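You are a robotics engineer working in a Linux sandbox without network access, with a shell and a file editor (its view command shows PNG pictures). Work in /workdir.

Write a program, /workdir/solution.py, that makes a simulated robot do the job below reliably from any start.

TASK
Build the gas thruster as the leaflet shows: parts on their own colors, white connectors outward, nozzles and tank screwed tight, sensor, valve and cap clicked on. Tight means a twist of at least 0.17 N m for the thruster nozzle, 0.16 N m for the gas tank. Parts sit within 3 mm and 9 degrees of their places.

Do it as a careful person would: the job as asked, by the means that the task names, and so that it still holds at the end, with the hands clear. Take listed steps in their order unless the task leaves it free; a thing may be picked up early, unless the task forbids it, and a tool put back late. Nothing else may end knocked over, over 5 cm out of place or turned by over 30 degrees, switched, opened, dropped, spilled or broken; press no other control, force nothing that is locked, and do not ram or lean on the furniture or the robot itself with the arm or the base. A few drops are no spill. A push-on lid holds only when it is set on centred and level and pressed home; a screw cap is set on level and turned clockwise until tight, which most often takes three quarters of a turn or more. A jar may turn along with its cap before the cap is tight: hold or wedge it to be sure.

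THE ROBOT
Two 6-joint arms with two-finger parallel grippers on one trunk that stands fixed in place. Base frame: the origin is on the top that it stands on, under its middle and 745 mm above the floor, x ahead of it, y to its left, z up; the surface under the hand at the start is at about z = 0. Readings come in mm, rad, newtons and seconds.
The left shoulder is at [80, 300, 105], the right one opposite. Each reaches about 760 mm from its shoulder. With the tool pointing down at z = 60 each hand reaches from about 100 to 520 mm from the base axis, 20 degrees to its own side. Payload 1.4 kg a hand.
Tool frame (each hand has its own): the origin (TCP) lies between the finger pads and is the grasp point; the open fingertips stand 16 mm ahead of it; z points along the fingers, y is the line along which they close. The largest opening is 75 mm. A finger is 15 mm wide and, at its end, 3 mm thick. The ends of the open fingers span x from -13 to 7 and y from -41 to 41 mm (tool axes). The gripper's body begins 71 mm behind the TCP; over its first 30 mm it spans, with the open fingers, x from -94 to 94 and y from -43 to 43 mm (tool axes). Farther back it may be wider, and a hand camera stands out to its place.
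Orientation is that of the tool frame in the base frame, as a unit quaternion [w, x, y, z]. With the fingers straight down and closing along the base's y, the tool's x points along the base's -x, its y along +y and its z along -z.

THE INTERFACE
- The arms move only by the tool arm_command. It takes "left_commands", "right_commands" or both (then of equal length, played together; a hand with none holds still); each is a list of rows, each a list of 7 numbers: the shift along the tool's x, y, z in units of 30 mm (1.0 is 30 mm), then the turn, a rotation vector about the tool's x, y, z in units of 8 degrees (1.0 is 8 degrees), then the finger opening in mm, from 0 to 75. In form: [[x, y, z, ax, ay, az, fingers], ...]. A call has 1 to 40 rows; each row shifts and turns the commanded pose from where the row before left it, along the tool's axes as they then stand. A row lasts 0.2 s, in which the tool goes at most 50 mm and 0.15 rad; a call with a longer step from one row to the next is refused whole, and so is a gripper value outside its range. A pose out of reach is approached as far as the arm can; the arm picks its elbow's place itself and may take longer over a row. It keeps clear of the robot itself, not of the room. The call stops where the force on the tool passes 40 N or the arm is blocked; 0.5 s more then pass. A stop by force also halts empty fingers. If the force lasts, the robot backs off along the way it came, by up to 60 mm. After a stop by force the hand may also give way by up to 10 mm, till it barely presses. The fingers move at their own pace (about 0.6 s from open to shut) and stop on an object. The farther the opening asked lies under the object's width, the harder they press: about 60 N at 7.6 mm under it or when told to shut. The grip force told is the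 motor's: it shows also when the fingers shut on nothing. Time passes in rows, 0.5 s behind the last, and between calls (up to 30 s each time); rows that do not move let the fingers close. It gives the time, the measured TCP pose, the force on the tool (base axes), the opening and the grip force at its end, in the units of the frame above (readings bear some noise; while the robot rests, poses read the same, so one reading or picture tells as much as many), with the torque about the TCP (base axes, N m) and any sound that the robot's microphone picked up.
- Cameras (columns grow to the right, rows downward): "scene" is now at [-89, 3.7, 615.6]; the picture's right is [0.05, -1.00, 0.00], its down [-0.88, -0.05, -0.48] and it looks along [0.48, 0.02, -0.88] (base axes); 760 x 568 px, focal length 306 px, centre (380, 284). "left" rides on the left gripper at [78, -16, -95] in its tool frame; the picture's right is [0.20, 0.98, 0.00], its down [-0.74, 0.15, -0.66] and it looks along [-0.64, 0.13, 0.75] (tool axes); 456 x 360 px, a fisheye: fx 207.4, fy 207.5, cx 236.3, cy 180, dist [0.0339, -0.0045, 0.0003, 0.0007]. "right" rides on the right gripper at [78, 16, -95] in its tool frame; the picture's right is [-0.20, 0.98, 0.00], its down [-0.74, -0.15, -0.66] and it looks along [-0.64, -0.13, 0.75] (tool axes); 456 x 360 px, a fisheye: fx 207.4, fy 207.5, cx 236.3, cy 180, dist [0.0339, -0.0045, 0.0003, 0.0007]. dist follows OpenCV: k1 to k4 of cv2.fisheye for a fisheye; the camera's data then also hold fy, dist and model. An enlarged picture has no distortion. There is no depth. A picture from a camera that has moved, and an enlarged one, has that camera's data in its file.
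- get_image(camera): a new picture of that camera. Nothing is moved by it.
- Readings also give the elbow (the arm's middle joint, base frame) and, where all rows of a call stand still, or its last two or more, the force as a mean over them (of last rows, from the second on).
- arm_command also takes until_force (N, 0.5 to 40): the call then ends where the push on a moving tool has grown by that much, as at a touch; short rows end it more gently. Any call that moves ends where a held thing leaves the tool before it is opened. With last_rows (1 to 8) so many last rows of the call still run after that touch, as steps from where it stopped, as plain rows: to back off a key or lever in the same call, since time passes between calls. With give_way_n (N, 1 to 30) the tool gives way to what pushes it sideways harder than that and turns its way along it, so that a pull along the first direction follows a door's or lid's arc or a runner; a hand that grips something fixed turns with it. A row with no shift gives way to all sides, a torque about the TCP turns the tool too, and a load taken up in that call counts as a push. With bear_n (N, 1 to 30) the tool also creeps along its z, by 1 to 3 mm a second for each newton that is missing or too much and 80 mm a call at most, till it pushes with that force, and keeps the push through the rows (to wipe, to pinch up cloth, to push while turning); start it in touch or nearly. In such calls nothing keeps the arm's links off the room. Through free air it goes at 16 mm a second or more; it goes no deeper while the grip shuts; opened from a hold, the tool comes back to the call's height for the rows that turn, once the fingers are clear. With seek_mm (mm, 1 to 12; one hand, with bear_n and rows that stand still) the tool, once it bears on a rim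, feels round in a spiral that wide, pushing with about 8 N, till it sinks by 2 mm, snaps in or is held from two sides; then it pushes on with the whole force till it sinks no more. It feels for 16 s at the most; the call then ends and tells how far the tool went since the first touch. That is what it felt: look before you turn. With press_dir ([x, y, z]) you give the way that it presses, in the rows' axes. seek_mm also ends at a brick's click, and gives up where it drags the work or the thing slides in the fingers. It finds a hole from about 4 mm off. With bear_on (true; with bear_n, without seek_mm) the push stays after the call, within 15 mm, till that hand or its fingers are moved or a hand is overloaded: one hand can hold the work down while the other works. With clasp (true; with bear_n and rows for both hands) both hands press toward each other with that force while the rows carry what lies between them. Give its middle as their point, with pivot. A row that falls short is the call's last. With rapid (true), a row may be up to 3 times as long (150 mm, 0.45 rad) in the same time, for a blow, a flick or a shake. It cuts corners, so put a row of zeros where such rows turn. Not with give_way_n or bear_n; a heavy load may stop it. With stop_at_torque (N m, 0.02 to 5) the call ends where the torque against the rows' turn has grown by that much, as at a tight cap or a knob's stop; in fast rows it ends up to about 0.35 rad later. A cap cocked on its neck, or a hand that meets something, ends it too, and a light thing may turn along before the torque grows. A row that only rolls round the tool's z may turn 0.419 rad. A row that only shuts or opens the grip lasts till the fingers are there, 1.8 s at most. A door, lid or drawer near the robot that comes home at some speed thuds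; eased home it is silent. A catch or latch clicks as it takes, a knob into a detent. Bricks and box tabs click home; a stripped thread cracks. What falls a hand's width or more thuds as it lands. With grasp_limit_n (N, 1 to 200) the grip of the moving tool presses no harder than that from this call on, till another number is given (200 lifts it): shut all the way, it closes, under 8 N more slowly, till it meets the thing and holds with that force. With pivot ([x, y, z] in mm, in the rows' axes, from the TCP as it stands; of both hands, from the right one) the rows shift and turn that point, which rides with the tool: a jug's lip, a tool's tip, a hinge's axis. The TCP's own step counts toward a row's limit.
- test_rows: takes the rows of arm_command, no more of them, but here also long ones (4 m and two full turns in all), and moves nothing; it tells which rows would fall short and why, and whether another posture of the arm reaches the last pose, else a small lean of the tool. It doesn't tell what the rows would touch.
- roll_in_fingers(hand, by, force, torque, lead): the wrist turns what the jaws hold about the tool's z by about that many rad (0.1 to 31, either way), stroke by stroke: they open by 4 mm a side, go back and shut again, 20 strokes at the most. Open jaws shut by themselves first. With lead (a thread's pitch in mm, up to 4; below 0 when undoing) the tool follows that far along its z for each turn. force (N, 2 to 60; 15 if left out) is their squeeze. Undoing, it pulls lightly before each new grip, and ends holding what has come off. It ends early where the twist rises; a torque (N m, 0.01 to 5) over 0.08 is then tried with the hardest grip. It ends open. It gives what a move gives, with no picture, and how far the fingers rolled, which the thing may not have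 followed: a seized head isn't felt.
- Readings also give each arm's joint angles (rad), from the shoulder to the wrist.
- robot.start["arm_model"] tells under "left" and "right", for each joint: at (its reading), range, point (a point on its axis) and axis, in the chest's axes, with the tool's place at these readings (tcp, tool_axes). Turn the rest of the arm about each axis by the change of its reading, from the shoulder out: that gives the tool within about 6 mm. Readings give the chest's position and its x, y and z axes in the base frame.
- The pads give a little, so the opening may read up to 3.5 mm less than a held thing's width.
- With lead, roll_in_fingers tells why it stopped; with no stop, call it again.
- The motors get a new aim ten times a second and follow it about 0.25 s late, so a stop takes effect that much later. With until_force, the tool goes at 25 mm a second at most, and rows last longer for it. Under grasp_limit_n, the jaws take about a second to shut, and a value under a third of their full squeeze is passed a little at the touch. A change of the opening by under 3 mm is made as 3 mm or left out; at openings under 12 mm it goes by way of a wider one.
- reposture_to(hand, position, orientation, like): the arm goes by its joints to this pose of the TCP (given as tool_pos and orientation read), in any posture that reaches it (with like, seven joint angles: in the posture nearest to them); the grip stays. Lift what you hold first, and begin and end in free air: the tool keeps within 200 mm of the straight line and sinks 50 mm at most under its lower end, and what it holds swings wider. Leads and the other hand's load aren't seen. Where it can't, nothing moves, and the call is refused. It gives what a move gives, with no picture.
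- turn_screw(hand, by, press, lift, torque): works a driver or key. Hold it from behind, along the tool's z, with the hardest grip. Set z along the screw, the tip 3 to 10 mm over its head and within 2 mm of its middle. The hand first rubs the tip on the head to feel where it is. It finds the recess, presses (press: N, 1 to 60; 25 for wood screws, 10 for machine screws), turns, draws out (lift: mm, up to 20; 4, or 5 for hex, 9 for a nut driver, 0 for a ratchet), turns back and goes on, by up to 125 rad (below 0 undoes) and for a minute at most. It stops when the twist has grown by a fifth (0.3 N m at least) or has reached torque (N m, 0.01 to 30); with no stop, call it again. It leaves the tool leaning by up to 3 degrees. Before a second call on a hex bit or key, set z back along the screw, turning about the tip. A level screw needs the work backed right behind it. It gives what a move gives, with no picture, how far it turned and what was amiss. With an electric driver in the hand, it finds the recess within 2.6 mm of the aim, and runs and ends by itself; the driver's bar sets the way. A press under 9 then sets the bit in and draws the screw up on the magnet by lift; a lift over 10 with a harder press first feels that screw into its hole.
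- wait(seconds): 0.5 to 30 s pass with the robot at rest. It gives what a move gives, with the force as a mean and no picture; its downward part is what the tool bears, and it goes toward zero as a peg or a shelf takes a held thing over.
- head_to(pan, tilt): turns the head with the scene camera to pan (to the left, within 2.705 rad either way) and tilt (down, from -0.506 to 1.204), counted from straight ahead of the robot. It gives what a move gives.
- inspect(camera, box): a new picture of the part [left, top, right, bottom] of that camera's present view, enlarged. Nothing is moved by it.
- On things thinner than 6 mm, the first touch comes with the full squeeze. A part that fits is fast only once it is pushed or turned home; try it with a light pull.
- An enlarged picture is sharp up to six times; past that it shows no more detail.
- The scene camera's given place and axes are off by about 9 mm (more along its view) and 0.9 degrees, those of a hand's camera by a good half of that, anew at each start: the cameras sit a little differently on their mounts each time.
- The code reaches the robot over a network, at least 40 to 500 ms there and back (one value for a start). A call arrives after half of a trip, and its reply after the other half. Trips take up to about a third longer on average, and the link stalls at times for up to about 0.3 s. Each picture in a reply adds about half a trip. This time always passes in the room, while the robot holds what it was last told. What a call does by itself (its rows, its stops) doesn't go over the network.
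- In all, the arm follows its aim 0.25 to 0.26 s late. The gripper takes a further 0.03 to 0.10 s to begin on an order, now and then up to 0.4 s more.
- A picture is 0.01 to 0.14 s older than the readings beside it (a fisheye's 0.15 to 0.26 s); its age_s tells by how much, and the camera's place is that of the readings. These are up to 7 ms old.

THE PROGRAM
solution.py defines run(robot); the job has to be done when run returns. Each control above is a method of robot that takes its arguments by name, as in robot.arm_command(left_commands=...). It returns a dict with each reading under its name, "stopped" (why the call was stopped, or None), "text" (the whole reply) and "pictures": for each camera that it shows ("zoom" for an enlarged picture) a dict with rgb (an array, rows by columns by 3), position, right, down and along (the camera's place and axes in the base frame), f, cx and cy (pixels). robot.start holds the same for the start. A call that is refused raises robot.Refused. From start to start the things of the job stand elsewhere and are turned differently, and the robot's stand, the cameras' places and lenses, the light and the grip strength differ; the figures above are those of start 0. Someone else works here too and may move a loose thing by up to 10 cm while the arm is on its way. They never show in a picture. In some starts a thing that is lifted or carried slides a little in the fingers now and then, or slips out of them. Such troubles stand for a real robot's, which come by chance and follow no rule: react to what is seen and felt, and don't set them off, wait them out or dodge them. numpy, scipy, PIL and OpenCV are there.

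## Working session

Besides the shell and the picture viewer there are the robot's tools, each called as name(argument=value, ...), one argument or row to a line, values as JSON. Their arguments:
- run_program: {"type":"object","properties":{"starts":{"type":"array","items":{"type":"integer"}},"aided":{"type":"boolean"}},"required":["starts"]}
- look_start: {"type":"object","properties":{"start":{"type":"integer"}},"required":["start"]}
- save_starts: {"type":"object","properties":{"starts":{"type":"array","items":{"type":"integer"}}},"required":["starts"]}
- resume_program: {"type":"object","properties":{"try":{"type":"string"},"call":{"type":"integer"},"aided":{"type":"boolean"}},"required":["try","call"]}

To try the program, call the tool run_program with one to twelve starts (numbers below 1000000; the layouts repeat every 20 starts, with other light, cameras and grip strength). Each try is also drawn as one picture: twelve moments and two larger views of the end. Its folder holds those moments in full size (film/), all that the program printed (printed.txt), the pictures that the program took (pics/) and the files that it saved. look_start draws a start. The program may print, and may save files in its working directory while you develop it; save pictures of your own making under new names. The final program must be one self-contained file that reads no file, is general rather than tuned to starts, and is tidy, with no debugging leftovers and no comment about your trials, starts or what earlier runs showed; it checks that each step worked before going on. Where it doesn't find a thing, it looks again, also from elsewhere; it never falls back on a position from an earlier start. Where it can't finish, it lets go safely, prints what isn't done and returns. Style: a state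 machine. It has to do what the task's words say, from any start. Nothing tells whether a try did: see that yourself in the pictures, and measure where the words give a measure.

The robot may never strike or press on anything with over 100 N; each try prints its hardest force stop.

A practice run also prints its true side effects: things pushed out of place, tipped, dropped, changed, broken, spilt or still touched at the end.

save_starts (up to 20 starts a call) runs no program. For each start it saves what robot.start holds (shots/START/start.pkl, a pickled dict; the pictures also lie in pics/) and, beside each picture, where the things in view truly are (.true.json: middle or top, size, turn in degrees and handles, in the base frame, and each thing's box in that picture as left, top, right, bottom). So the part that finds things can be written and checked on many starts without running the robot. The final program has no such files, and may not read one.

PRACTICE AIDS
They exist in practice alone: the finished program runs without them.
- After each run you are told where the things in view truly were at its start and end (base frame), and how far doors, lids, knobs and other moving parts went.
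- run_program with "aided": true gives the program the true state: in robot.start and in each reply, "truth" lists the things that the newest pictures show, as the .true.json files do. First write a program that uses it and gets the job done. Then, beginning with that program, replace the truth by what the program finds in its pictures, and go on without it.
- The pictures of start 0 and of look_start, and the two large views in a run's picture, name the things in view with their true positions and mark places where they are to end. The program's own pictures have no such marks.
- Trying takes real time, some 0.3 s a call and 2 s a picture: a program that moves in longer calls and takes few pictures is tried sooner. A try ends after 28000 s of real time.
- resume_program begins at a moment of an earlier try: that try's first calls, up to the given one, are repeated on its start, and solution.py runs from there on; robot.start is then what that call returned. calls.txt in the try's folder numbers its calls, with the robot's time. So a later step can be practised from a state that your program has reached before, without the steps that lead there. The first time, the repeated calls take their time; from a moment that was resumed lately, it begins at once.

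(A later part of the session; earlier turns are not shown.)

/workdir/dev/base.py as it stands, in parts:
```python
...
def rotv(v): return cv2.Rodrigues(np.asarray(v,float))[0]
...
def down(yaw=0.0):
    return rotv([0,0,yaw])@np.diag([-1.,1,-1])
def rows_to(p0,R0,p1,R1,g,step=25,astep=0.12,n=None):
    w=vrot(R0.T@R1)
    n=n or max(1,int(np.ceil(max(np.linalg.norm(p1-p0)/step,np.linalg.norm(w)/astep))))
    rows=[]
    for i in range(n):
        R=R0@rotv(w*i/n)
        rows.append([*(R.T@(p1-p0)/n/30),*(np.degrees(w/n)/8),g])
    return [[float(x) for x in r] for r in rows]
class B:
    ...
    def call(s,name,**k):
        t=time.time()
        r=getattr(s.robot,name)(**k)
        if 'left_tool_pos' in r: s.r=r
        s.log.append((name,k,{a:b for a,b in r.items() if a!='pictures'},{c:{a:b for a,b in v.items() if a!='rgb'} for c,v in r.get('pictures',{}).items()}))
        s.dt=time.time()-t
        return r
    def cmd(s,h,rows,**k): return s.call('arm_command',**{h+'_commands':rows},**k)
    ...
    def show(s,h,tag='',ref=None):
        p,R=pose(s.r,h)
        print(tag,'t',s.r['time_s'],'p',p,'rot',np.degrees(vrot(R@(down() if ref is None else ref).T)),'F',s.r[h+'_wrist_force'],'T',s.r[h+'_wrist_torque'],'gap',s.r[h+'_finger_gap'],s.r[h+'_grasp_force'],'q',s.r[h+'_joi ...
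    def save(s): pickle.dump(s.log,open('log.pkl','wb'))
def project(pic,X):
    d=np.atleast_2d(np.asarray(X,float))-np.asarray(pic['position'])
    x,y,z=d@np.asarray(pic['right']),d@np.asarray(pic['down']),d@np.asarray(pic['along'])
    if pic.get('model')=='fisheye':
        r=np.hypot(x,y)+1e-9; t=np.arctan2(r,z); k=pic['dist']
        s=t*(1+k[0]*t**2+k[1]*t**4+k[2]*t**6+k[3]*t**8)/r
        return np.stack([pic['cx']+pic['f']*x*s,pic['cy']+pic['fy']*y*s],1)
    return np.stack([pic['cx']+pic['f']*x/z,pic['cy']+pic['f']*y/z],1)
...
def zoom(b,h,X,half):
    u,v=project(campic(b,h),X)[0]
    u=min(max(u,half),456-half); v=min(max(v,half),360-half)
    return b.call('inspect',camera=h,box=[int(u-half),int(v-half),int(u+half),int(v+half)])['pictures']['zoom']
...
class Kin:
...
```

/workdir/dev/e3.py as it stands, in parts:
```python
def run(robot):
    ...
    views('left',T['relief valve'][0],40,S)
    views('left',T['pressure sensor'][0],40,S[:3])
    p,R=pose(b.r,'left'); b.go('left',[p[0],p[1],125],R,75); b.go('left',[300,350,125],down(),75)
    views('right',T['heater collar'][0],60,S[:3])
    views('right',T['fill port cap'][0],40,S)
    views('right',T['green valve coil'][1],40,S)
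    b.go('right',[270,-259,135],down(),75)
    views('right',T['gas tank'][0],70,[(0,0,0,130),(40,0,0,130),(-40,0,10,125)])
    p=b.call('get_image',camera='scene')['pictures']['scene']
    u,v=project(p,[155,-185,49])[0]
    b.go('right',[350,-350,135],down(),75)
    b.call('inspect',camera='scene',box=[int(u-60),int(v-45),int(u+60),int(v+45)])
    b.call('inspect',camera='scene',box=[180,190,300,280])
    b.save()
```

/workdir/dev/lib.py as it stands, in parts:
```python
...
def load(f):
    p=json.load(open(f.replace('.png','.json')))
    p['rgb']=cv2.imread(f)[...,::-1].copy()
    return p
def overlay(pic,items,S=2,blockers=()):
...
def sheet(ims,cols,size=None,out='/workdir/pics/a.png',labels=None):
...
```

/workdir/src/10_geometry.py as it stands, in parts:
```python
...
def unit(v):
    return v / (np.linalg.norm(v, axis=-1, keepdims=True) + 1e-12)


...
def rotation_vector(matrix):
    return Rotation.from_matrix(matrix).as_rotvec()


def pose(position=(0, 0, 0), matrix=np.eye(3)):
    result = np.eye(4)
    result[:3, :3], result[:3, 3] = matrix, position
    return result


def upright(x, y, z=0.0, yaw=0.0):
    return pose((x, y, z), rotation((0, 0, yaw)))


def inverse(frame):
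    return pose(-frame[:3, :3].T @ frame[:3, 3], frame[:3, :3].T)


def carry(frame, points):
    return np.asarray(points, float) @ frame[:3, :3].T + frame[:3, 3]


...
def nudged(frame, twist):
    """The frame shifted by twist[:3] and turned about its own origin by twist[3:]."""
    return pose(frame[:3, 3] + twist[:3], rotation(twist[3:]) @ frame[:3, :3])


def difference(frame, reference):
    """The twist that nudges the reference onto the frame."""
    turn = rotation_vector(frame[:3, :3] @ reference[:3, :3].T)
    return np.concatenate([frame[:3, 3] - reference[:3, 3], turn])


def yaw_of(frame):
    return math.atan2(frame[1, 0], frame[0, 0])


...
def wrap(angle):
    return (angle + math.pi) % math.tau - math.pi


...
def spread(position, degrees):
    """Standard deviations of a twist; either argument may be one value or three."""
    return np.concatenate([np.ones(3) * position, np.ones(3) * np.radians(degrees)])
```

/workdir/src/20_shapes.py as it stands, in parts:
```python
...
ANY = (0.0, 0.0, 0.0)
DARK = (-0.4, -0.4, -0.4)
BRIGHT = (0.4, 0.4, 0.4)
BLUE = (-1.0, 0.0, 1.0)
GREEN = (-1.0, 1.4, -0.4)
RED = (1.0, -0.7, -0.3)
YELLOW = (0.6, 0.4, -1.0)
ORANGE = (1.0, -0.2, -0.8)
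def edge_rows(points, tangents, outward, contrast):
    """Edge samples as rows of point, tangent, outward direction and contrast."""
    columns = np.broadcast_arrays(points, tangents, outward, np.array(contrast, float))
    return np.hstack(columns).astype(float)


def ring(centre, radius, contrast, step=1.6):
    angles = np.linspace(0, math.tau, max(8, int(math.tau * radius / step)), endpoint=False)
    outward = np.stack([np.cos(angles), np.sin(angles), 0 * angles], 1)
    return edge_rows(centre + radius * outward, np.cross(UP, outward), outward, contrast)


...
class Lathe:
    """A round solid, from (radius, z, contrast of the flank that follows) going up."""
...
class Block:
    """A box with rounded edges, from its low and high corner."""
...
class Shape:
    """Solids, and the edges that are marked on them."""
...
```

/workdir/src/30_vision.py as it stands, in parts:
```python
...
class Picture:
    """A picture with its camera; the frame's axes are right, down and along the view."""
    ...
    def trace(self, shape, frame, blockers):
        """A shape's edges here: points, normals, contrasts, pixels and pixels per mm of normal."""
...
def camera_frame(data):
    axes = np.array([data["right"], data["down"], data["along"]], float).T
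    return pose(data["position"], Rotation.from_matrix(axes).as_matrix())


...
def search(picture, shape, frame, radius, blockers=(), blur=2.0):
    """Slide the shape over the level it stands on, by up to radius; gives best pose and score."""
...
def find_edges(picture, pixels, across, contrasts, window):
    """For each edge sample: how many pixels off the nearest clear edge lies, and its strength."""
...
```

View /workdir/pics/a.png

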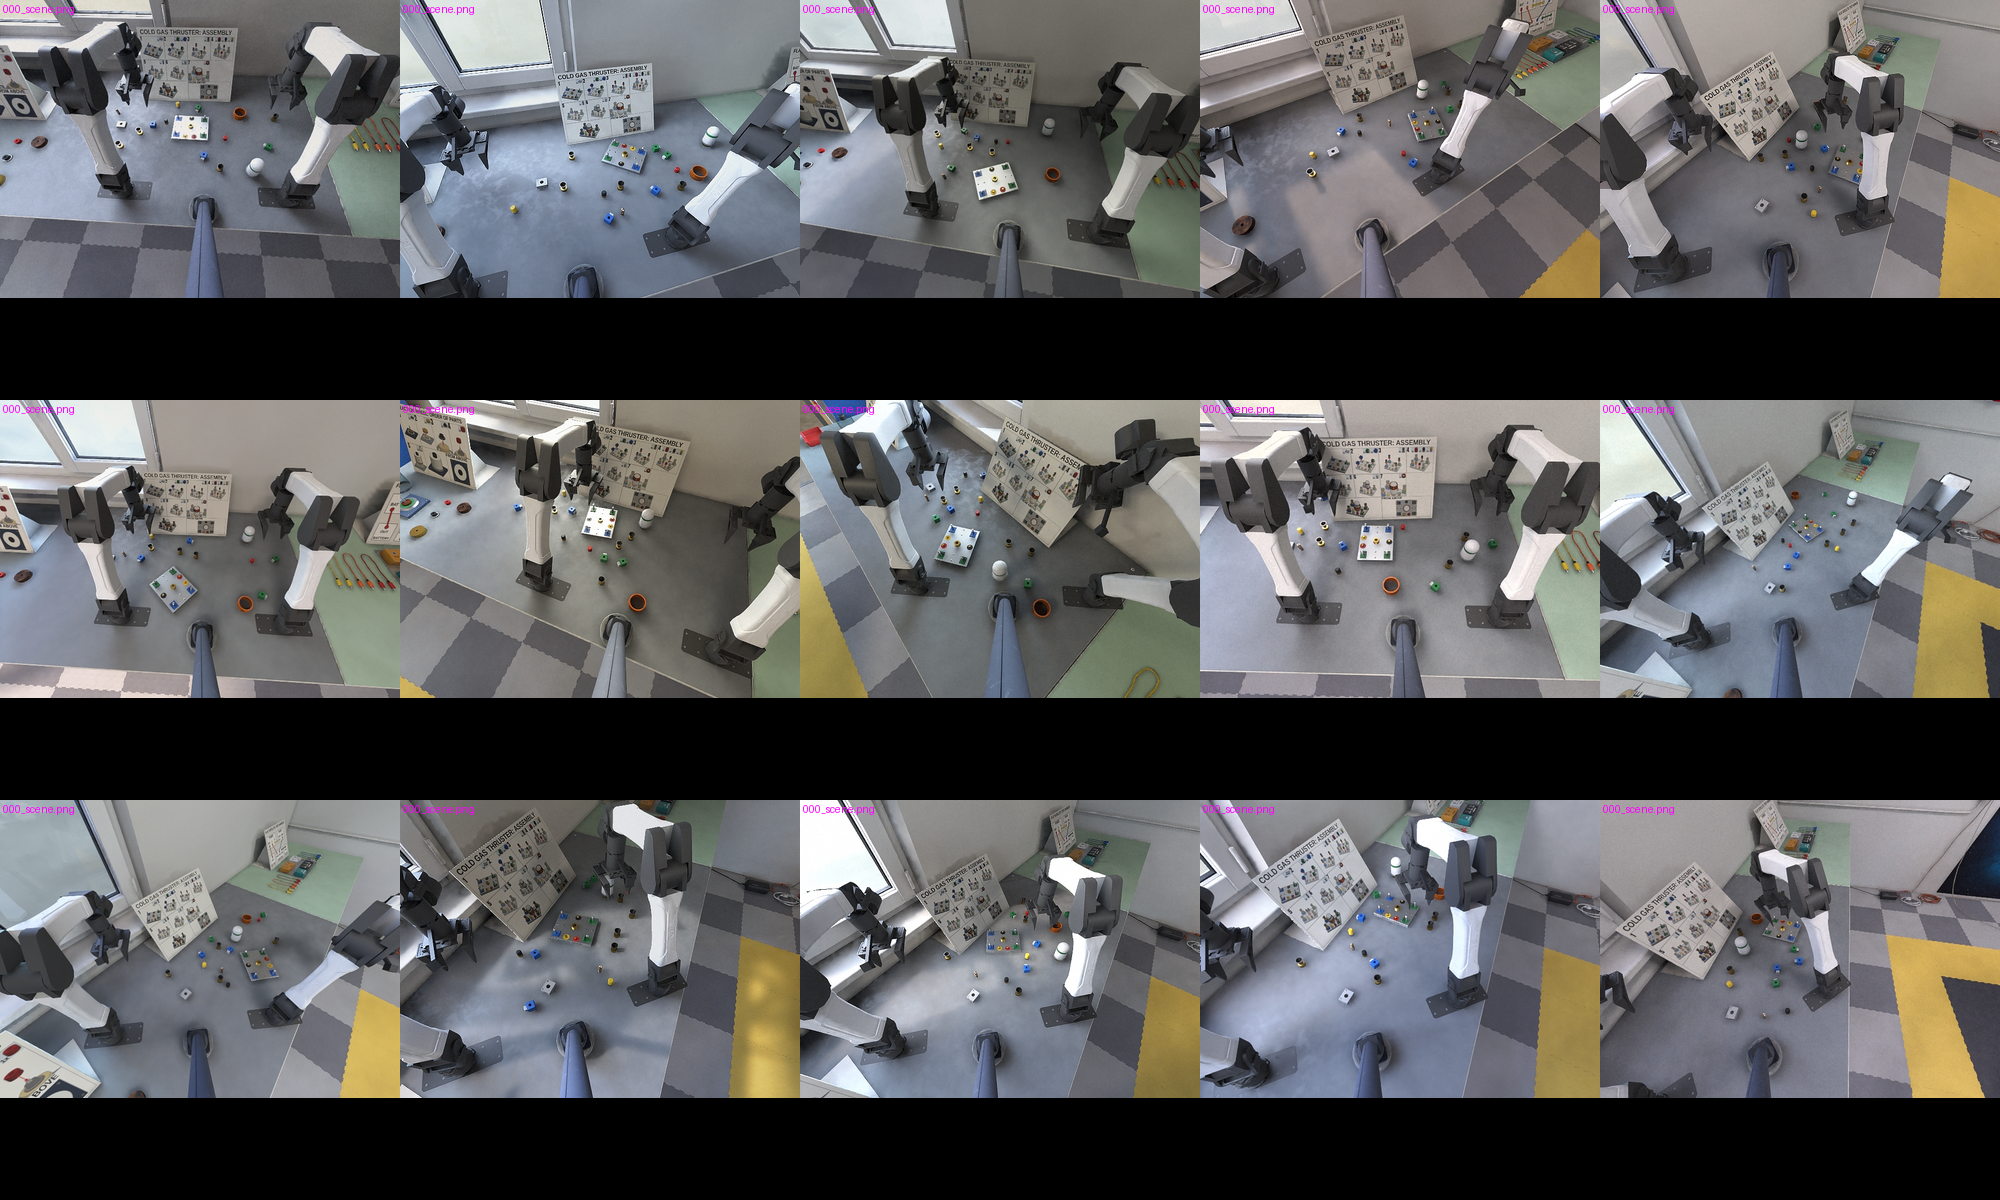

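```bash
cd /workdir; cat > src/40_kinematics.py <<'EOF'
# ---------------------------------------------------------------- kinematics

JOINTS = [0, 1, 3, 4, 5, 6]  # the readings that belong to real joints
MASSES = np.array([1.4, 1.45, 0.4, 0.9])  # kg: upper arm, forearm, wrist, hand


class Chain:
    """An arm's joints as the robot's model gives them; all methods take stacks of postures."""

    def __init__(self, start, hand):
        model = start["arm_model"][hand]
        chest = pose(start["chest position"], np.array(start["chest axes"]).T)
        self.zero, self.range = np.array(model["at"])[JOINTS], np.array(model["range"])[JOINTS]
        self.points = carry(chest, model["point"])[JOINTS]
        self.axes = unit(np.array(model["axis"])[JOINTS] @ chest[:3, :3].T)
        self.tool = chest @ pose(model["tcp"], Rotation.from_matrix(
            np.array(model["tool_axes"]).T).as_matrix())
        self.foot = self.points[0] * (1, 1, 0)
        self.screws = np.zeros((6, 4, 4))
        self.screws[:, :3, :3] = np.cross(np.eye(3), self.axes[:, None])
        self.screws[:, :3, 3] = np.cross(self.points, self.axes)

    def forward(self, joints):
        """The tool's pose, and each joint's point and axis."""
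        turns = (joints - self.zero)[..., None, None]
        steps = np.eye(4) + np.sin(turns) * self.screws + (1 - np.cos(turns)) * (self.screws @ self.screws)
        for index in range(1, 6):
            steps[..., index, :, :] = steps[..., index - 1, :, :] @ steps[..., index, :, :]
        points = (steps[..., :3, :3] @ self.points[..., None])[..., 0] + steps[..., :3, 3]
        axes = (steps[..., :3, :3] @ self.axes[..., None])[..., 0]
        return steps[..., 5, :, :] @ self.tool, points, axes

    def solve(self, targets):
        """Joints for tool poses, and how many rad each is from its limits (below 0: no reach)."""
        wrists = (targets @ inverse(self.tool) @ [*self.points[5], 1])[:, :3] - self.foot
        joints = np.tile([0.0, 0.6, 1.4, 0.9, math.pi / 2, 0.0], (len(targets), 1))
        joints[:, 0] = np.arctan2(wrists[:, 1], wrists[:, 0]) * self.axes[0, 2]
        live, miss = np.arange(len(targets)), np.zeros(len(targets))
        for _ in range(24):
            tools, points, axes = self.forward(joints[live])
            turn = rotation_vector(targets[live, :3, :3] @ tools[:, :3, :3].transpose(0, 2, 1))
            error = np.hstack([targets[live, :3, 3] - tools[:, :3, 3], 200 * turn])
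            gains = np.concatenate([np.cross(axes, tools[:, None, :3, 3] - points), 200 * axes], 2)
            step = np.linalg.solve(gains @ gains.transpose(0, 2, 1) + 30 * np.eye(6),
                                   gains @ error[..., None])[..., 0]
            joints[live] += step / np.maximum(1, np.abs(step).max(1, keepdims=True) / 0.5)
            joints[:, 2], joints[:, 5] = np.maximum(joints[:, 2], -0.1), wrap(joints[:, 5])
            miss[live] = np.linalg.norm(error, axis=1)
            live = live[miss[live] > 0.05]
            if len(live) == 0:
                break
        room = np.minimum(joints - self.range[:, 0], self.range[:, 1] - joints).min(1)
        return joints, np.where(miss < 0.5, room, -1.0)

    def loads(self, joints):
        """The torque of the arm's own weight about each joint, in N m."""
        tool, points, axes = self.forward(joints)
        centres = np.array([(points[1] + points[2]) / 2, 0.35 * points[2] + 0.65 * points[3],
                            points[4], 0.7 * points[5] + 0.3 * tool[:3, 3]])
        borne = np.arange(6)[:, None] <= [1, 2, 3, 5]
        moments = np.cross(centres - points[:, None], -9.81e-3 * MASSES[:, None] * UP)
        return np.einsum("jm,jmk,jk->j", borne, moments, axes)


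class Belief:
    """A Kalman filter over named groups of unknowns."""

    def __init__(self):
        self.slots, self.mean, self.covariance = {}, np.zeros(0), np.zeros((0, 0))

    def __getitem__(self, key):
        return self.mean[self.slots[key]]

    def reset(self, key, mean, deviation):
        if key not in self.slots:
            self.slots[key] = len(self.mean) + np.arange(len(mean))
            self.mean = np.pad(self.mean, (0, len(mean)))
            self.covariance = np.pad(self.covariance, (0, len(mean)))
        slot = self.slots[key]
        self.mean[slot], self.covariance[slot], self.covariance[:, slot] = mean, 0, 0
        self.loosen(key, deviation)

    def loosen(self, key, deviation):
        self.covariance[self.slots[key], self.slots[key]] += np.square(deviation)

    def update(self, keys, residual, noise, gate=30.0):
        """Take in that residual(*groups) is zero but for noise; refuses what seems unlikely."""
        slot = np.concatenate([self.slots[key] for key in keys])
        cuts = np.cumsum([len(self.slots[key]) for key in keys])[:-1]
        mean = self.mean
        for _ in range(2):
            error = residual(*np.split(mean[slot], cuts))
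            gains = np.array([residual(*np.split(mean[slot] + step, cuts)) - error
                              for step in 1e-5 * np.eye(len(slot))]).T / 1e-5
            error = error + gains @ (self.mean - mean)[slot]
            link = self.covariance[:, slot] @ gains.T
            weight = np.linalg.inv(gains @ link[slot] + noise)
            mean = self.mean - link @ weight @ error
        if error @ weight @ error > gate:
            return False
        self.mean, self.covariance = mean, self.covariance - link @ weight @ link.T
        self.covariance = (self.covariance + self.covariance.T) / 2
        return True


# An arm's errors: its foot's twist, joint offsets, sag per N m, and its camera's twist.
FOOT, OFFSETS, SAG, MOUNT = slice(0, 6), slice(6, 12), slice(12, 18), slice(18, 24)
ARM_ERRORS = np.concatenate([np.zeros(12), np.radians([0, 0.02, 0.05, 0.25, 0.8, 0]), np.zeros(6)])
ARM_DEVIATION = np.concatenate([spread(2, 0.7), np.radians([2, 1.5, 1.5, 2, 2, 2]),
                                np.radians([0.001, 0.08, 0.12, 0.3, 0.6, 0.001]), spread(5, 0.6)])


def foot_error(chain, errors):
    return nudged(pose(chain.foot), errors[FOOT]) @ pose(-chain.foot)


def reading_error(chain, joints, errors):
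    """What carries a pose that is read at these joints to where it truly is."""
    bent = joints + errors[OFFSETS] + errors[SAG] * chain.loads(joints)
    true, read = chain.forward(np.array([bent, joints]))[0]
    return foot_error(chain, errors) @ true @ inverse(read)
EOF
cat > dev/k0.py <<'EOF'
exec(open('/workdir/dev/lib.py').read())
import time
st=pickle.load(open('shots/0/start.pkl','rb'))
for h in('left','right'):
    C=Chain(st,h); rng=np.random.default_rng(0)
    Q=rng.uniform([-1.5,-.6,.1,-1.4,.6,-2],[1.5,1.9,2.9,1.5,2.5,2],(4000,6))
    T,P,A=C.forward(Q); k=(T[:,2,3]>0)&(T[:,2,3]<300)&(T[:,2,2]<-.3)&(np.linalg.norm(P[:,5,:2]-C.foot[:2],axis=1)>150)
    t=time.time(); q,room=C.solve(T[k]); print(k.sum(),time.time()-t,(room>0).mean(),(np.abs(q-Q[k]).max(1)<.02).mean())
    bad=np.abs(q-Q[k]).max(1)>=.02; print(np.c_[Q[k][bad],q[bad],room[bad]][:8])
    print(C.forward(np.array(st[h+'_joint angles'])[JOINTS])[0][:3,3],st[h+'_tool_pos'],C.loads(C.zero))
    print(carry(inverse(C.tool),C.points))
EOF
python3 dev/k0.py
```

```text
561 0.0147857666015625 0.9893048128342246 0.966131907308378
[[ 1.05  0.48  1.05  1.2   0.76  1.88  1.05  1.38 -0.1   2.3   0.76  1.87 -1.  ]
 [ 0.    1.27  0.5   1.29  0.72  1.12  0.    1.52 -0.01  1.55  0.72  1.12 -0.05]
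 [-0.45  1.34  0.33  0.88  0.96  1.62 -0.45  1.43  0.15  0.97  0.96  1.62  0.12]
 [-1.33  1.05  0.72  1.23  2.48 -1.81 -1.33  1.54 -0.1   1.75  2.48 -1.81 -1.  ]
 [-0.12  1.47  0.14  1.28  2.45 -1.4  -0.12  1.37  0.34  1.17  2.45 -1.4   0.31]
 [ 0.72  1.17  0.16  0.86  0.87  0.05  0.72  1.09  0.32  0.78  0.87  0.05  0.29]
 [ 0.27  1.09  0.12  1.27  0.92  0.64  0.27  0.98  0.36  1.15  0.92  0.64  0.32]
 [-0.68  1.42  0.15  0.61  0.86  1.26 -0.68  1.32  0.34  0.51  0.86  1.26  0.3 ]]
[396.91 297.28 110.9 ] [396.8, 297.1, 110.5] [ 0.    9.43  5.54 -0.    0.   -0.  ]
[[ 335.49    3.14   55.  ]
 [ 316.55    2.87   13.6 ]
 [ 207.85    1.68 -227.  ]
 [ -43.99   -0.16 -240.32]
 [ -83.52   -0.37 -166.32]
 [ -44.02   -0.01 -130.98]]
561 0.01460409164428711 0.9893048128342246 0.966131907308378
[[ 1.05  0.48  1.05  1.2   0.76  1.88  1.05  1.38 -0.1   2.3   0.76  1.87 -1.  ]
 [ 0.    1.27  0.5   1.29  0.72  1.12  0.    1.52 -0.02  1.56  0.72  1.12 -0.05]
 [-0.45  1.34  0.33  0.88  0.96  1.62 -0.45  1.43  0.15  0.97  0.96  1.62  0.12]
 [-1.33  1.05  0.72  1.23  2.48 -1.81 -1.33  1.54 -0.1   1.75  2.48 -1.81 -1.  ]
 [-0.12  1.47  0.14  1.28  2.45 -1.4  -0.12  1.37  0.34  1.17  2.45 -1.4   0.31]
 [ 0.72  1.17  0.16  0.86  0.87  0.05  0.72  1.09  0.32  0.78  0.87  0.05  0.29]
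 [ 0.27  1.09  0.12  1.27  0.92  0.64  0.27  0.98  0.36  1.15  0.92  0.64  0.32]
 [-0.68  1.42  0.15  0.61  0.86  1.26 -0.68  1.32  0.34  0.51  0.86  1.26  0.3 ]]
[ 397.61 -296.35  118.83] [397.4, -296.9, 118.9] [ 0.    9.52  5.52 -0.02  0.   -0.  ]
[[ 335.4    -3.37   66.46]
 [ 316.83   -3.     24.9 ]
 [ 206.99   -1.29 -215.15]
 [ -43.99    0.41 -240.27]
 [ -83.48    0.3  -166.3 ]
 [ -43.98    0.05 -131.01]]
```

```bash
cd /workdir; python3 - <<'EOF'
s=open('src/40_kinematics.py').read()
s=s.replace('''        self.points = carry(chest''','''        self.range[2, 0] = STRAIGHT_ELBOW
        self.points = carry(chest''')
s=s.replace("np.maximum(joints[:, 2], -0.1)","np.maximum(joints[:, 2], STRAIGHT_ELBOW)")
s=s.replace("MASSES =","STRAIGHT_ELBOW = 0.3\nMASSES =")
open('src/40_kinematics.py','w').write(s)
EOF
cat > dev/k1.py <<'EOF'
exec(open('/workdir/dev/lib.py').read())
sys.path.insert(0,'dev'); import base,time
D=pickle.load(open('dev/cal0.pkl','rb'))
def lever(p): 
    L=np.eye(6); L[:3,3:]=-np.cross(np.eye(3),p); return L
out={}
for run in ('006_start0','006_start12','006_start26'):
    s=int(run.split('start')[1])%20; st=pickle.load(open(f'shots/{s}/start.pkl','rb'))
    B=Belief()
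    for h in('left','right'):
        C=Chain(st,h); B.reset(h,ARM_ERRORS,ARM_DEVIATION); E=[]
        for v in D[run,h]:
            if not(v['support']>.7 and v['count']>150): continue
            if 'M' not in B.slots: B.reset('M',[*v['M'][:2,3],yaw_of(v['M'])],[.3,.3,.005])
            q=np.array(v['r'][h+'_joint angles'])[JOINTS]; Z=inverse(v['cam'])@v['f']
            def res(e,m): return difference(reading_error(C,q,e)@v['cam']@nudged(np.eye(4),e[MOUNT])@Z,upright(m[0],m[1],0,m[2]))
            L=lever(v['f'][:3,3]-v['r'][h+'_tool_pos'])
            N=np.linalg.inv(v['info']+1e-6*np.eye(6))+L@np.diag(spread(.5,.12)**2)@L.T
            e=np.linalg.inv(L)@res(B[h],B['M']); t=time.time(); ok=B.update([h,'M'],res,N); E.append([*e[:3],*np.degrees(e[3:]),ok])
        E=np.array(E); print(run,h,len(E),E[:,6].mean(),'late rms',np.sqrt((E[8:,:6]**2).mean(0)),'%.3f'%(time.time()-t))
        sd=np.sqrt(np.diag(B.covariance))[B.slots[h]]; k=np.r_[1,1,1,[57.3]*15,1,1,1,[57.3]*3]
        print('   ',B[h]*k); print('   ',sd*k)
        out[run,h]=B[h].copy()
pickle.dump(out,open('dev/k1.pkl','wb'))
EOF
python3 dev/k1.py
```

```text
006_start0 left 21 1.0 late rms [0.68 0.75 0.46 0.14 0.11 0.1 ] 0.011
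    [ 3.65 -3.4  -0.85 -0.26 -1.32 -0.11  1.08  0.41 -0.33  0.04  3.04 -1.06  0.    0.06  0.07  0.38  1.09 -0.   -6.2   4.83  1.3   0.43 -0.28  0.21]
    [0.91 1.11 1.15 0.08 0.08 0.66 0.69 0.15 0.55 0.24 0.06 0.56 0.   0.01 0.07 0.11 0.23 0.   1.17 0.59 0.48 0.06 0.37 0.42]
006_start0 right 22 1.0 late rms [1.02 0.78 0.78 0.22 0.17 0.11] 0.009
    [ 0.3   1.44 -0.42  0.14 -1.15 -0.04  0.16  0.08 -0.09 -0.84  0.64  0.59  0.    0.07  0.1   0.19  1.2  -0.   -5.04  2.2  -2.13  0.6   0.01  0.33]
    [1.12 0.91 1.23 0.1  0.09 0.66 0.68 0.19 0.49 0.24 0.06 0.56 0.   0.01 0.07 0.11 0.27 0.   1.21 0.55 0.51 0.06 0.37 0.42]
006_start12 left 24 1.0 late rms [0.65 1.18 0.44 0.1  0.11 0.14] 0.009
    [-10.22   0.2   -0.23   0.14  -0.53  -0.06   0.42  -0.23  -0.1   -2.96   0.12  -2.19   0.     0.04   0.02   0.24   1.2   -0.     0.61  -2.22   0.12   0.34
  -0.41  -0.16]
    [0.85 1.09 1.43 0.08 0.09 0.66 0.69 0.18 0.6  0.31 0.07 0.56 0.   0.01 0.08 0.13 0.23 0.   1.24 0.65 0.53 0.07 0.37 0.42]
006_start12 right 24 1.0 late rms [0.94 0.87 0.59 0.22 0.1  0.14] 0.009
    [-0.3   1.71  1.39 -0.1  -1.59 -0.04  0.05  0.24 -0.13 -1.21  0.31 -1.63  0.    0.06  0.24  0.13  0.97 -0.   -2.42 -2.21 -1.61  0.17  0.46  0.27]
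    [1.19 0.86 1.13 0.08 0.07 0.66 0.68 0.17 0.5  0.23 0.06 0.56 0.   0.01 0.07 0.11 0.22 0.   1.24 0.47 0.54 0.06 0.37 0.42]
006_start26 left 23 1.0 late rms [1.01 0.48 0.46 0.27 0.29 0.12] 0.009
    [ 2.26  0.63  0.07  0.02 -1.08  0.02 -0.35  0.33 -0.03 -0.45 -1.4  -0.62  0.    0.05  0.06  0.39  1.03 -0.   -4.04  2.14 -4.39  0.09 -0.11  0.11]
    [0.86 0.65 1.46 0.13 0.11 0.66 0.7  0.22 0.62 0.33 0.08 0.56 0.   0.02 0.08 0.12 0.26 0.   1.22 0.61 0.56 0.06 0.37 0.42]
006_start26 right 18 1.0 late rms [0.7  0.8  0.56 0.16 0.11 0.09] 0.009
    [ 8.16  4.9  -2.24  0.01 -0.57 -0.08 -0.66  0.05  0.01  3.04  1.29 -2.3   0.    0.04  0.06  0.41  0.98  0.    2.38  3.32  8.48  0.16 -0.47 -0.76]
    [1.38 0.72 1.49 0.13 0.09 0.66 0.68 0.22 0.62 0.31 0.09 0.56 0.   0.01 0.08 0.14 0.3  0.   1.15 0.63 0.64 0.07 0.37 0.42]
```

```bash
cd /workdir; python3 - <<'EOF'
s=open('src/20_shapes.py').read()
s=s.replace('''def ring(centre, radius, contrast, step=1.6):
    angles = np.linspace(0, math.tau, max(8, int(math.tau * radius / step)), endpoint=False)
    outward = np.stack([np.cos(angles), np.sin(angles), 0 * angles], 1)
    return edge_rows(centre + radius * outward, np.cross(UP, outward), outward, contrast)
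''','''def ring(centre, radius, contrast, outward=None, step=1.6):
    angles = np.linspace(0, math.tau, max(8, int(math.tau * radius / step)), endpoint=False)
    spokes = np.stack([np.cos(angles), np.sin(angles), 0 * angles], 1)
    return edge_rows(centre + radius * spokes, np.cross(UP, spokes),
                     spokes if outward is None else outward, contrast)
''')
open('src/20_shapes.py','w').write(s)
s=open('src/40_kinematics.py').read()
s=s.replace("np.radians([0, 0.02, 0.05, 0.25, 0.8, 0])","np.radians([0, 0.05, 0.08, 0.3, 1.05, 0])")
s=s.replace("spread(2, 0.7), np.radians([2, 1.5, 1.5, 2, 2, 2]),\n                                np.radians([0.001, 0.08, 0.12, 0.3, 0.6, 0.001])","spread(3, (0.4, 1.2, 0.4)), np.radians([1.5, 0.7, 0.7, 2, 2, 2]),\n                                np.radians([0.001, 0.03, 0.08, 0.15, 0.3, 0.001])")
open('src/40_kinematics.py','w').write(s)
EOF
python3 dev/k1.py | grep rms
cat > dev/prof.py <<'EOF'
exec(open('/workdir/dev/lib.py').read())
from scipy.spatial import cKDTree
st=pickle.load(open('shots/0/start.pkl','rb')); cal=pickle.load(open('dev/k1.pkl','rb'))
L=pickle.load(open('runs/005_start0/log.pkl','rb')); fs=sorted(glob.glob('runs/005_start0/pics/*zoom.png')); P=[]
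for n,kw,r,p in L:
    if 'left_tool_pos' in r: last=r
    if n!='inspect': continue
    h=kw['camera']; d=load(fs[len(P)])
    if h=='scene': P.append(Picture(d)); continue
    e=cal['006_start0',h]; q=np.array(last[h+'_joint angles'])[JOINTS]
    P.append(Picture(d,reading_error(Chain(st,h),q,e)@camera_frame(d)@nudged(np.eye(4),e[MOUNT])))
BRASS=(0.7,0.3,-1.0)
def coil(c):
    def f(s,hh,hole,x1,w,z0,z1): return Shape([Block((-s,-s,0),(s,s,hh),c,ANY),Block((s-1,-w,z0),(x1,w,z1),BRIGHT)],[ring((0,0,hh),hole,DARK)])
    return f
def nozzle(r,h1,r0,r1,h,ri): return Shape([Lathe([(r,0,BRASS),(r,h1,None),(r0,h1+.01,ANY),(r1,h,None)])],[ring((0,0,0),r,BRASS),ring((0,0,h),r1,ANY),ring((0,0,h),ri,DARK)])
def filt(r,c,h,rt): return Shape([Lathe([(r,0,ANY),(r,c,ANY),(rt,h,None)])],[ring((0,0,c),r,ANY),ring((0,0,1),r,ANY)])
def plug(lo,hi,mid):
    def f(r,h1,h2,rt,h): return Shape([Lathe([(r,0,lo),(r,h1,hi),(r,h2,hi),(rt,h,None)])],[ring((0,0,0),r,lo),ring((0,0,h),rt,ANY)]+([ring((0,0,h1),r,mid,-UP)] if mid else []))
    return f
def collar(r,ri,h): return Shape([Lathe([(r,0,ORANGE),(r,h,None)])],[ring((0,0,0),r,ORANGE),ring((0,0,h),r,ANY),ring((0,0,h),ri,ANY)])
def tank(rf,zf,r,b0,b1,zd,h):
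    dome=[(r*math.cos(a),zd+(h-zd)*math.sin(a),ANY) for a in np.radians([0,10,20,30,40,50,60,70,80,89])]
    return Shape([Lathe([(rf,zf-3,None),(rf,zf,None),(r,zf+.01,ANY)]+dome)],[ring((0,0,zf),rf,ANY),ring((0,0,b0),r,GREEN,-UP),ring((0,0,b1),r,GREEN,UP)])
def cpos(x,y,a): a=np.radians(a); return upright(x-4.5*np.cos(a),y-4.5*np.sin(a),0,a)
J={'blue':(coil(BLUE),[12,24,4.7,21,7,6,18],[0,1,2,3],cpos(364,248,1)),
'green':(coil(GREEN),[12,24,4.7,21,7,6,18],[26,27,28,29],cpos(270,-259,58)),
'nozzle':(nozzle,[11.7,13,5,11,34,9.5],[4,5,6,7],upright(317,300)),
'filter':(filt,[6,35,36,5],[8,9,10,11],upright(425,430)),
'valve':(plug(BRASS,DARK,(-.8,-.5,.3)),[9,11,24,6,28],[12,13,14,15],upright(380,190)),
'sensor':(plug(ANY,YELLOW,YELLOW),[9,11,30,7,33],[16,17,18],upright(482,146)),
'collar':(collar,[28,24,28],[19,20,21],upright(441,-151)),
'cap':(plug(RED,RED,None),[9,9,18,7.6,19],[22,23,24,25],upright(304,-82)),
'tank':(tank,[28,20,23,58,64,75,98],[30,31,32],upright(155,-185))}
ims=[]
for name in sys.argv[1:] or J:
    f,p,idx,F0=J[name]; p=np.array(p,float); p0=p.copy(); pics=[P[i] for i in idx]
    Fs=[search(pic,f(*p),F0,4,blur=3)[0] for pic in pics]
    for it,win in enumerate([20,16,12,10,8,6,5,4,3,3,3,3]):
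        n=len(p); N=n+6*len(pics)+2; H=np.zeros((N,N)); g=np.zeros(N); S=f(*p); Sp=[f(*(p+.05*e)) for e in np.eye(n)]
        for k,(pic,F) in enumerate(zip(pics,Fs)):
            X,Nn,C,u,stp=pic.trace(S,F,()); a=unit(stp); o,s=find_edges(pic,u,a,C,win)
            A=np.zeros((len(u),N)); A[:,n+6*k:n+6*k+6]=np.hstack([Nn,np.cross(X-F[:3,3],Nn)])*np.linalg.norm(stp,axis=1)[:,None]
            for j in range(n):
                X2,N2,_,u2,_=pic.trace(Sp[j],F,()); dd,i=cKDTree(np.c_[X2,3*N2]).query(np.c_[X,3*Nn])
                A[:,j]=np.where(dd<.12,np.sum((u2[i]-u)*a,1)/.05,0)
            w=np.clip((s-.008)/.025,0,1)/(1+(o/max(1,win/3))**2)**2/1.5**2
            H+=(A.T*w)@A; g+=(A.T*w)@o
            B=np.zeros((6,N)); B[:,n+6*k:n+6*k+6]=np.eye(6); B[0,-2]=B[1,-1]=-1; W=1/spread(.7,(.2,.2,1))**2
            H+=(B.T*W)@B; g+=(B.T*W)@difference(F0,F)
        H[:n,:n]+=np.eye(n)/4; g[:n]+=(p0-p)/4; H[-2:,-2:]+=np.eye(2)
        x=np.linalg.solve(H,g); p+=x[:n]; Fs=[nudged(F,x[n+6*k:n+6*k+6]) for k,F in enumerate(Fs)]
    print(name,p,'sd',np.sqrt(np.diag(np.linalg.inv(H)))[:n]); print('    ',np.array([difference(F,F0)[:3] for F in Fs]).tolist().__repr__()[:0],*[difference(F,F0)[:3] for F in Fs])
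    ims+=[overlay(pic,[(f(*p),F)],1) for pic,F in zip(pics,Fs)]
sheet(ims,7 if len(ims)>12 else 4,280 if len(ims)>12 else 456)
EOF
python3 dev/prof.py
```

```text
006_start0 left 21 1.0 late rms [0.7  0.73 0.49 0.13 0.1  0.1 ] 0.009
006_start0 right 22 1.0 late rms [0.99 0.75 0.88 0.2  0.17 0.11] 0.009
006_start12 left 24 1.0 late rms [0.59 0.93 0.41 0.1  0.11 0.13] 0.009
006_start12 right 24 1.0 late rms [0.93 0.85 0.61 0.22 0.09 0.14] 0.009
006_start26 left 23 1.0 late rms [0.99 0.48 0.44 0.26 0.28 0.12] 0.009
006_start26 right 18 1.0 late rms [0.73 0.74 0.59 0.15 0.1  0.09] 0.009
blue [11.98 23.85  4.66 20.81  6.85  6.23 16.31] sd [0.03 0.09 0.04 0.13 0.12 1.77 0.26]
      [ 0.16 -0.77 -0.01] [0.31 0.5  0.29] [ 0.   -0.9   0.18] [-0.15 -0.85  0.06]
green [11.97 23.9   4.68 20.91  6.95  2.42 16.13] sd [0.03 0.1  0.04 0.09 0.06 0.55 0.16]
      [-1.21  0.29  0.07] [-1.51  1.    0.06] [-0.96  0.02  0.12] [-1.39  0.24 -0.1 ]
nozzle [11.86 12.33  6.54 10.25 33.76 10.33] sd [0.04 1.88 0.36 0.08 0.13 0.2 ]
      [1.69 0.39 0.05] [1.46 0.76 0.25] [ 1.41 -0.32 -0.03] [1.39 0.35 0.38]
filter [ 5.94 34.98 36.    5.  ] sd [0.02 0.12 2.   2.  ]
      [ 1.16 -2.08  0.04] [ 0.79 -0.48  0.39] [ 1.33 -1.78 -0.04] [ 1.18 -1.74  0.05]
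valve [ 8.92 11.04 23.89  5.98 28.03] sd [0.03 0.09 0.31 0.03 0.1 ]
      [ 0.76 -0.12  0.27] [0.97 0.53 0.35] [ 0.79 -0.78  0.17] [ 0.35 -1.05  0.09]
sensor [ 8.91 11.2  30.1   6.93 33.11] sd [0.03 0.17 0.41 0.03 0.13]
      [-0.34 -2.04  0.08] [0.89 0.36 0.27] [-0.08 -1.9   0.33]
collar [27.87 24.37 27.89] sd [0.08 0.07 0.11]
      [-1.38  0.4  -0.28] [-1.46  0.99  0.37] [-0.84 -0.81  0.1 ]
cap [ 8.98  9.11 18.02  8.03 19.12] sd [0.03 1.85 1.89 0.04 0.1 ]
      [-0.54 -0.23  0.31] [-1.04  0.51  0.57] [ 0.4  -0.22  0.13] [ 0.29 -0.66 -0.18]
tank [28.26 19.99 24.13 59.45 68.69 76.11 97.35] sd [0.11 0.66 0.09 0.53 0.51 0.97 1.39]
      [0.11 0.43 0.18] [0.01 1.12 0.17] [ 0.98 -0.13  0.3 ]
```

View /workdir/pics/a.png

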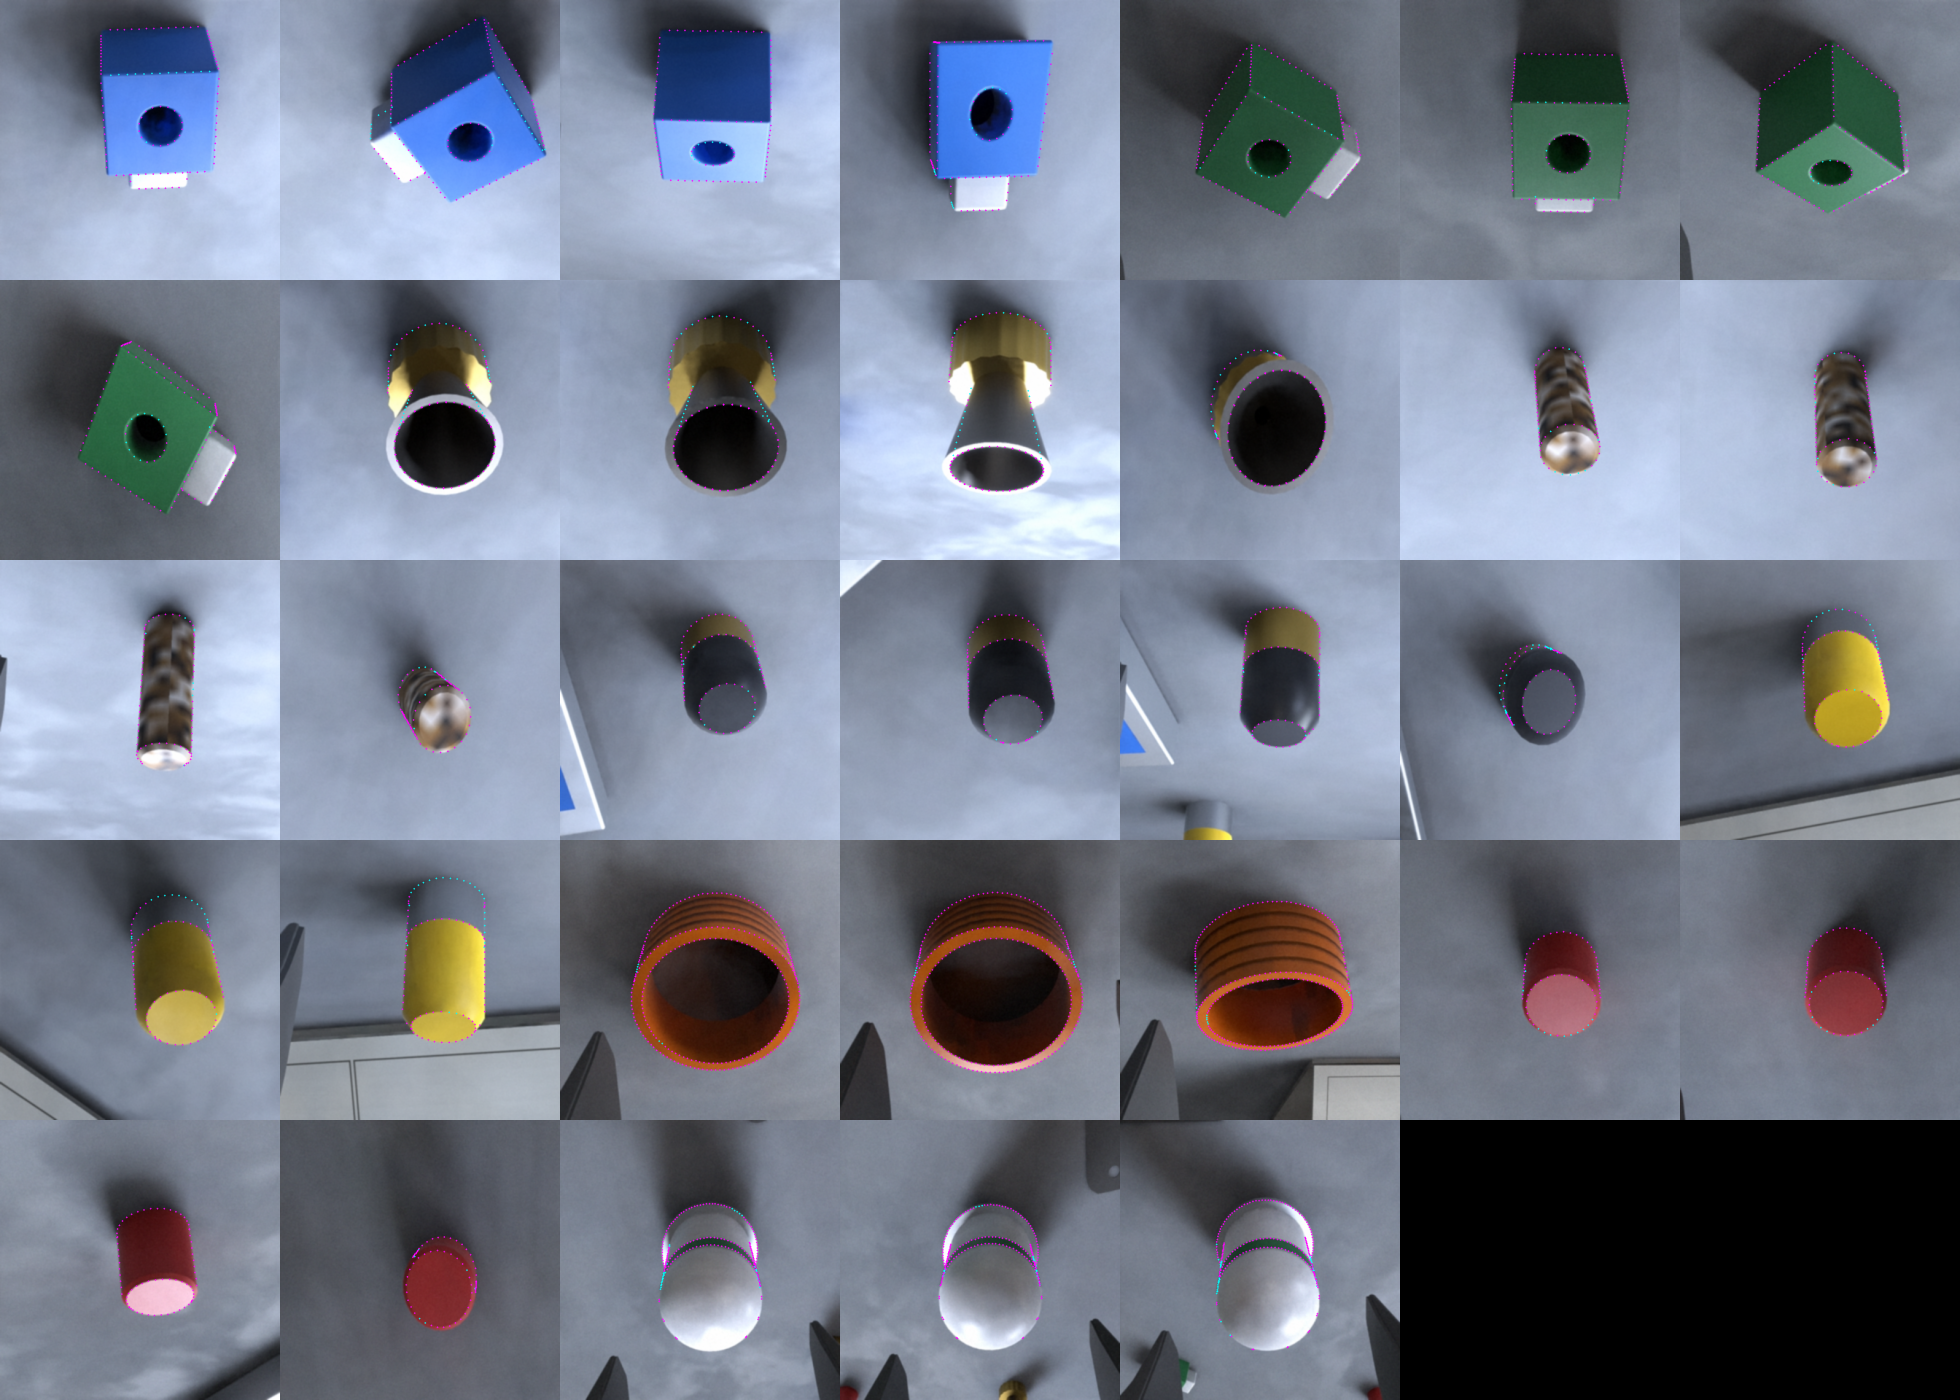

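```bash
cd /workdir; sed -i "s/\[11.7,13,5,11,34,9.5\]/[11.8,12,5.5,12,34,10.4]/; s/ring((0,0,h),ri,DARK)\])$/ring((0,0,h),ri,DARK),ring((0,0,h1),r,ANY)])/" dev/prof.py; python3 dev/prof.py nozzle
cat > dev/e5.py <<'EOF'
def run(robot):
    b=B(robot); rng=np.random.default_rng(2); h='right'; K=Kin(robot.start,h)
    def rep(h,p,R):
        x,y,z,w=Rot.from_matrix(R).as_quat()
        try:
            r=b.call('reposture_to',hand=h,position=[float(v) for v in p],orientation=[float(v) for v in(w,x,y,z)]); print('REP',r['text'][:150].replace('\n',' | ')); b.show(h,'rep',R); return True
        except robot.Refused as e: print('refused',str(e)[:200]); return False
    p,R=pose(b.r,h); rep(h,p,R)
    out=[]
    for p0,R0 in(([350,-300,120],down()),([270,-100,125],down(.8)@rotv([0,0,1.0]))):
        p=np.array(p0,float); R=R0; rep(h,p,R)
        b.call('wait',seconds=1); out.append((p,R,dict(b.r),'rep'))
        for i in range(45):
            d=rng.normal(size=3)*rng.choice([.7,2,5]); w=rng.normal(size=3)*np.radians(rng.choice([0,0,.5,1.5]))
            d-=.15*(p-p0); p1=p+d; R1=rotv(w)@R
            b.cmd(h,rows_to(p,R,p1,R1,75)); p,R=p1,R1; out.append((p,R,dict(b.r),'mv'))
            if i%5==0: b.call('wait',seconds=1.5); out.append((p,R,dict(b.r),'wait'))
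    pickle.dump([(p,R,{k:v for k,v in r.items() if k not in('pictures','truth')},t) for p,R,r,t in out],open('fr.pkl','wb'))
    rep('left',[250,330,150],down()@rotv([0,-.2,0]))
    sc=b.call('get_image',camera='scene')['pictures']['scene']
    for g in(75,24):
        for roll in(0,np.pi/2,-np.pi/2,.8):
            R=down(np.radians(60))@rotv([0,-np.radians(80),0])@rotv([0,0,roll]); p=np.array([270,40,300.])
            if rep(h,p,R):
                b.cmd(h,[[0,0,0,0,0,0,g]]*4); p,R=pose(b.r,h)
                u,v=project(sc,p+R@[-15,0,-55])[0]
                b.call('inspect',camera='scene',box=[int(u-100),int(v-75),int(u+100),int(v+75)])
    rep(h,[330,-250,140],down())
    for g in(75,48,24,12,0):
        b.cmd(h,[[0,0,0,0,0,0,g]]*5); p,R=pose(b.r,h)
        zoom(b,h,p+R@[0,0,0],85)
    b.call('get_image',camera=h)
    b.save()
EOF
cat dev/base.py dev/e5.py > solution.py
```

```text
nozzle [11.83 11.88  5.97 11.99 33.78 10.28] sd [0.04 0.12 0.05 0.04 0.12 0.03]
      [1.66 0.38 0.07] [1.49 0.83 0.09] [ 1.28 -0.34  0.06] [1.4  0.4  0.18]
```

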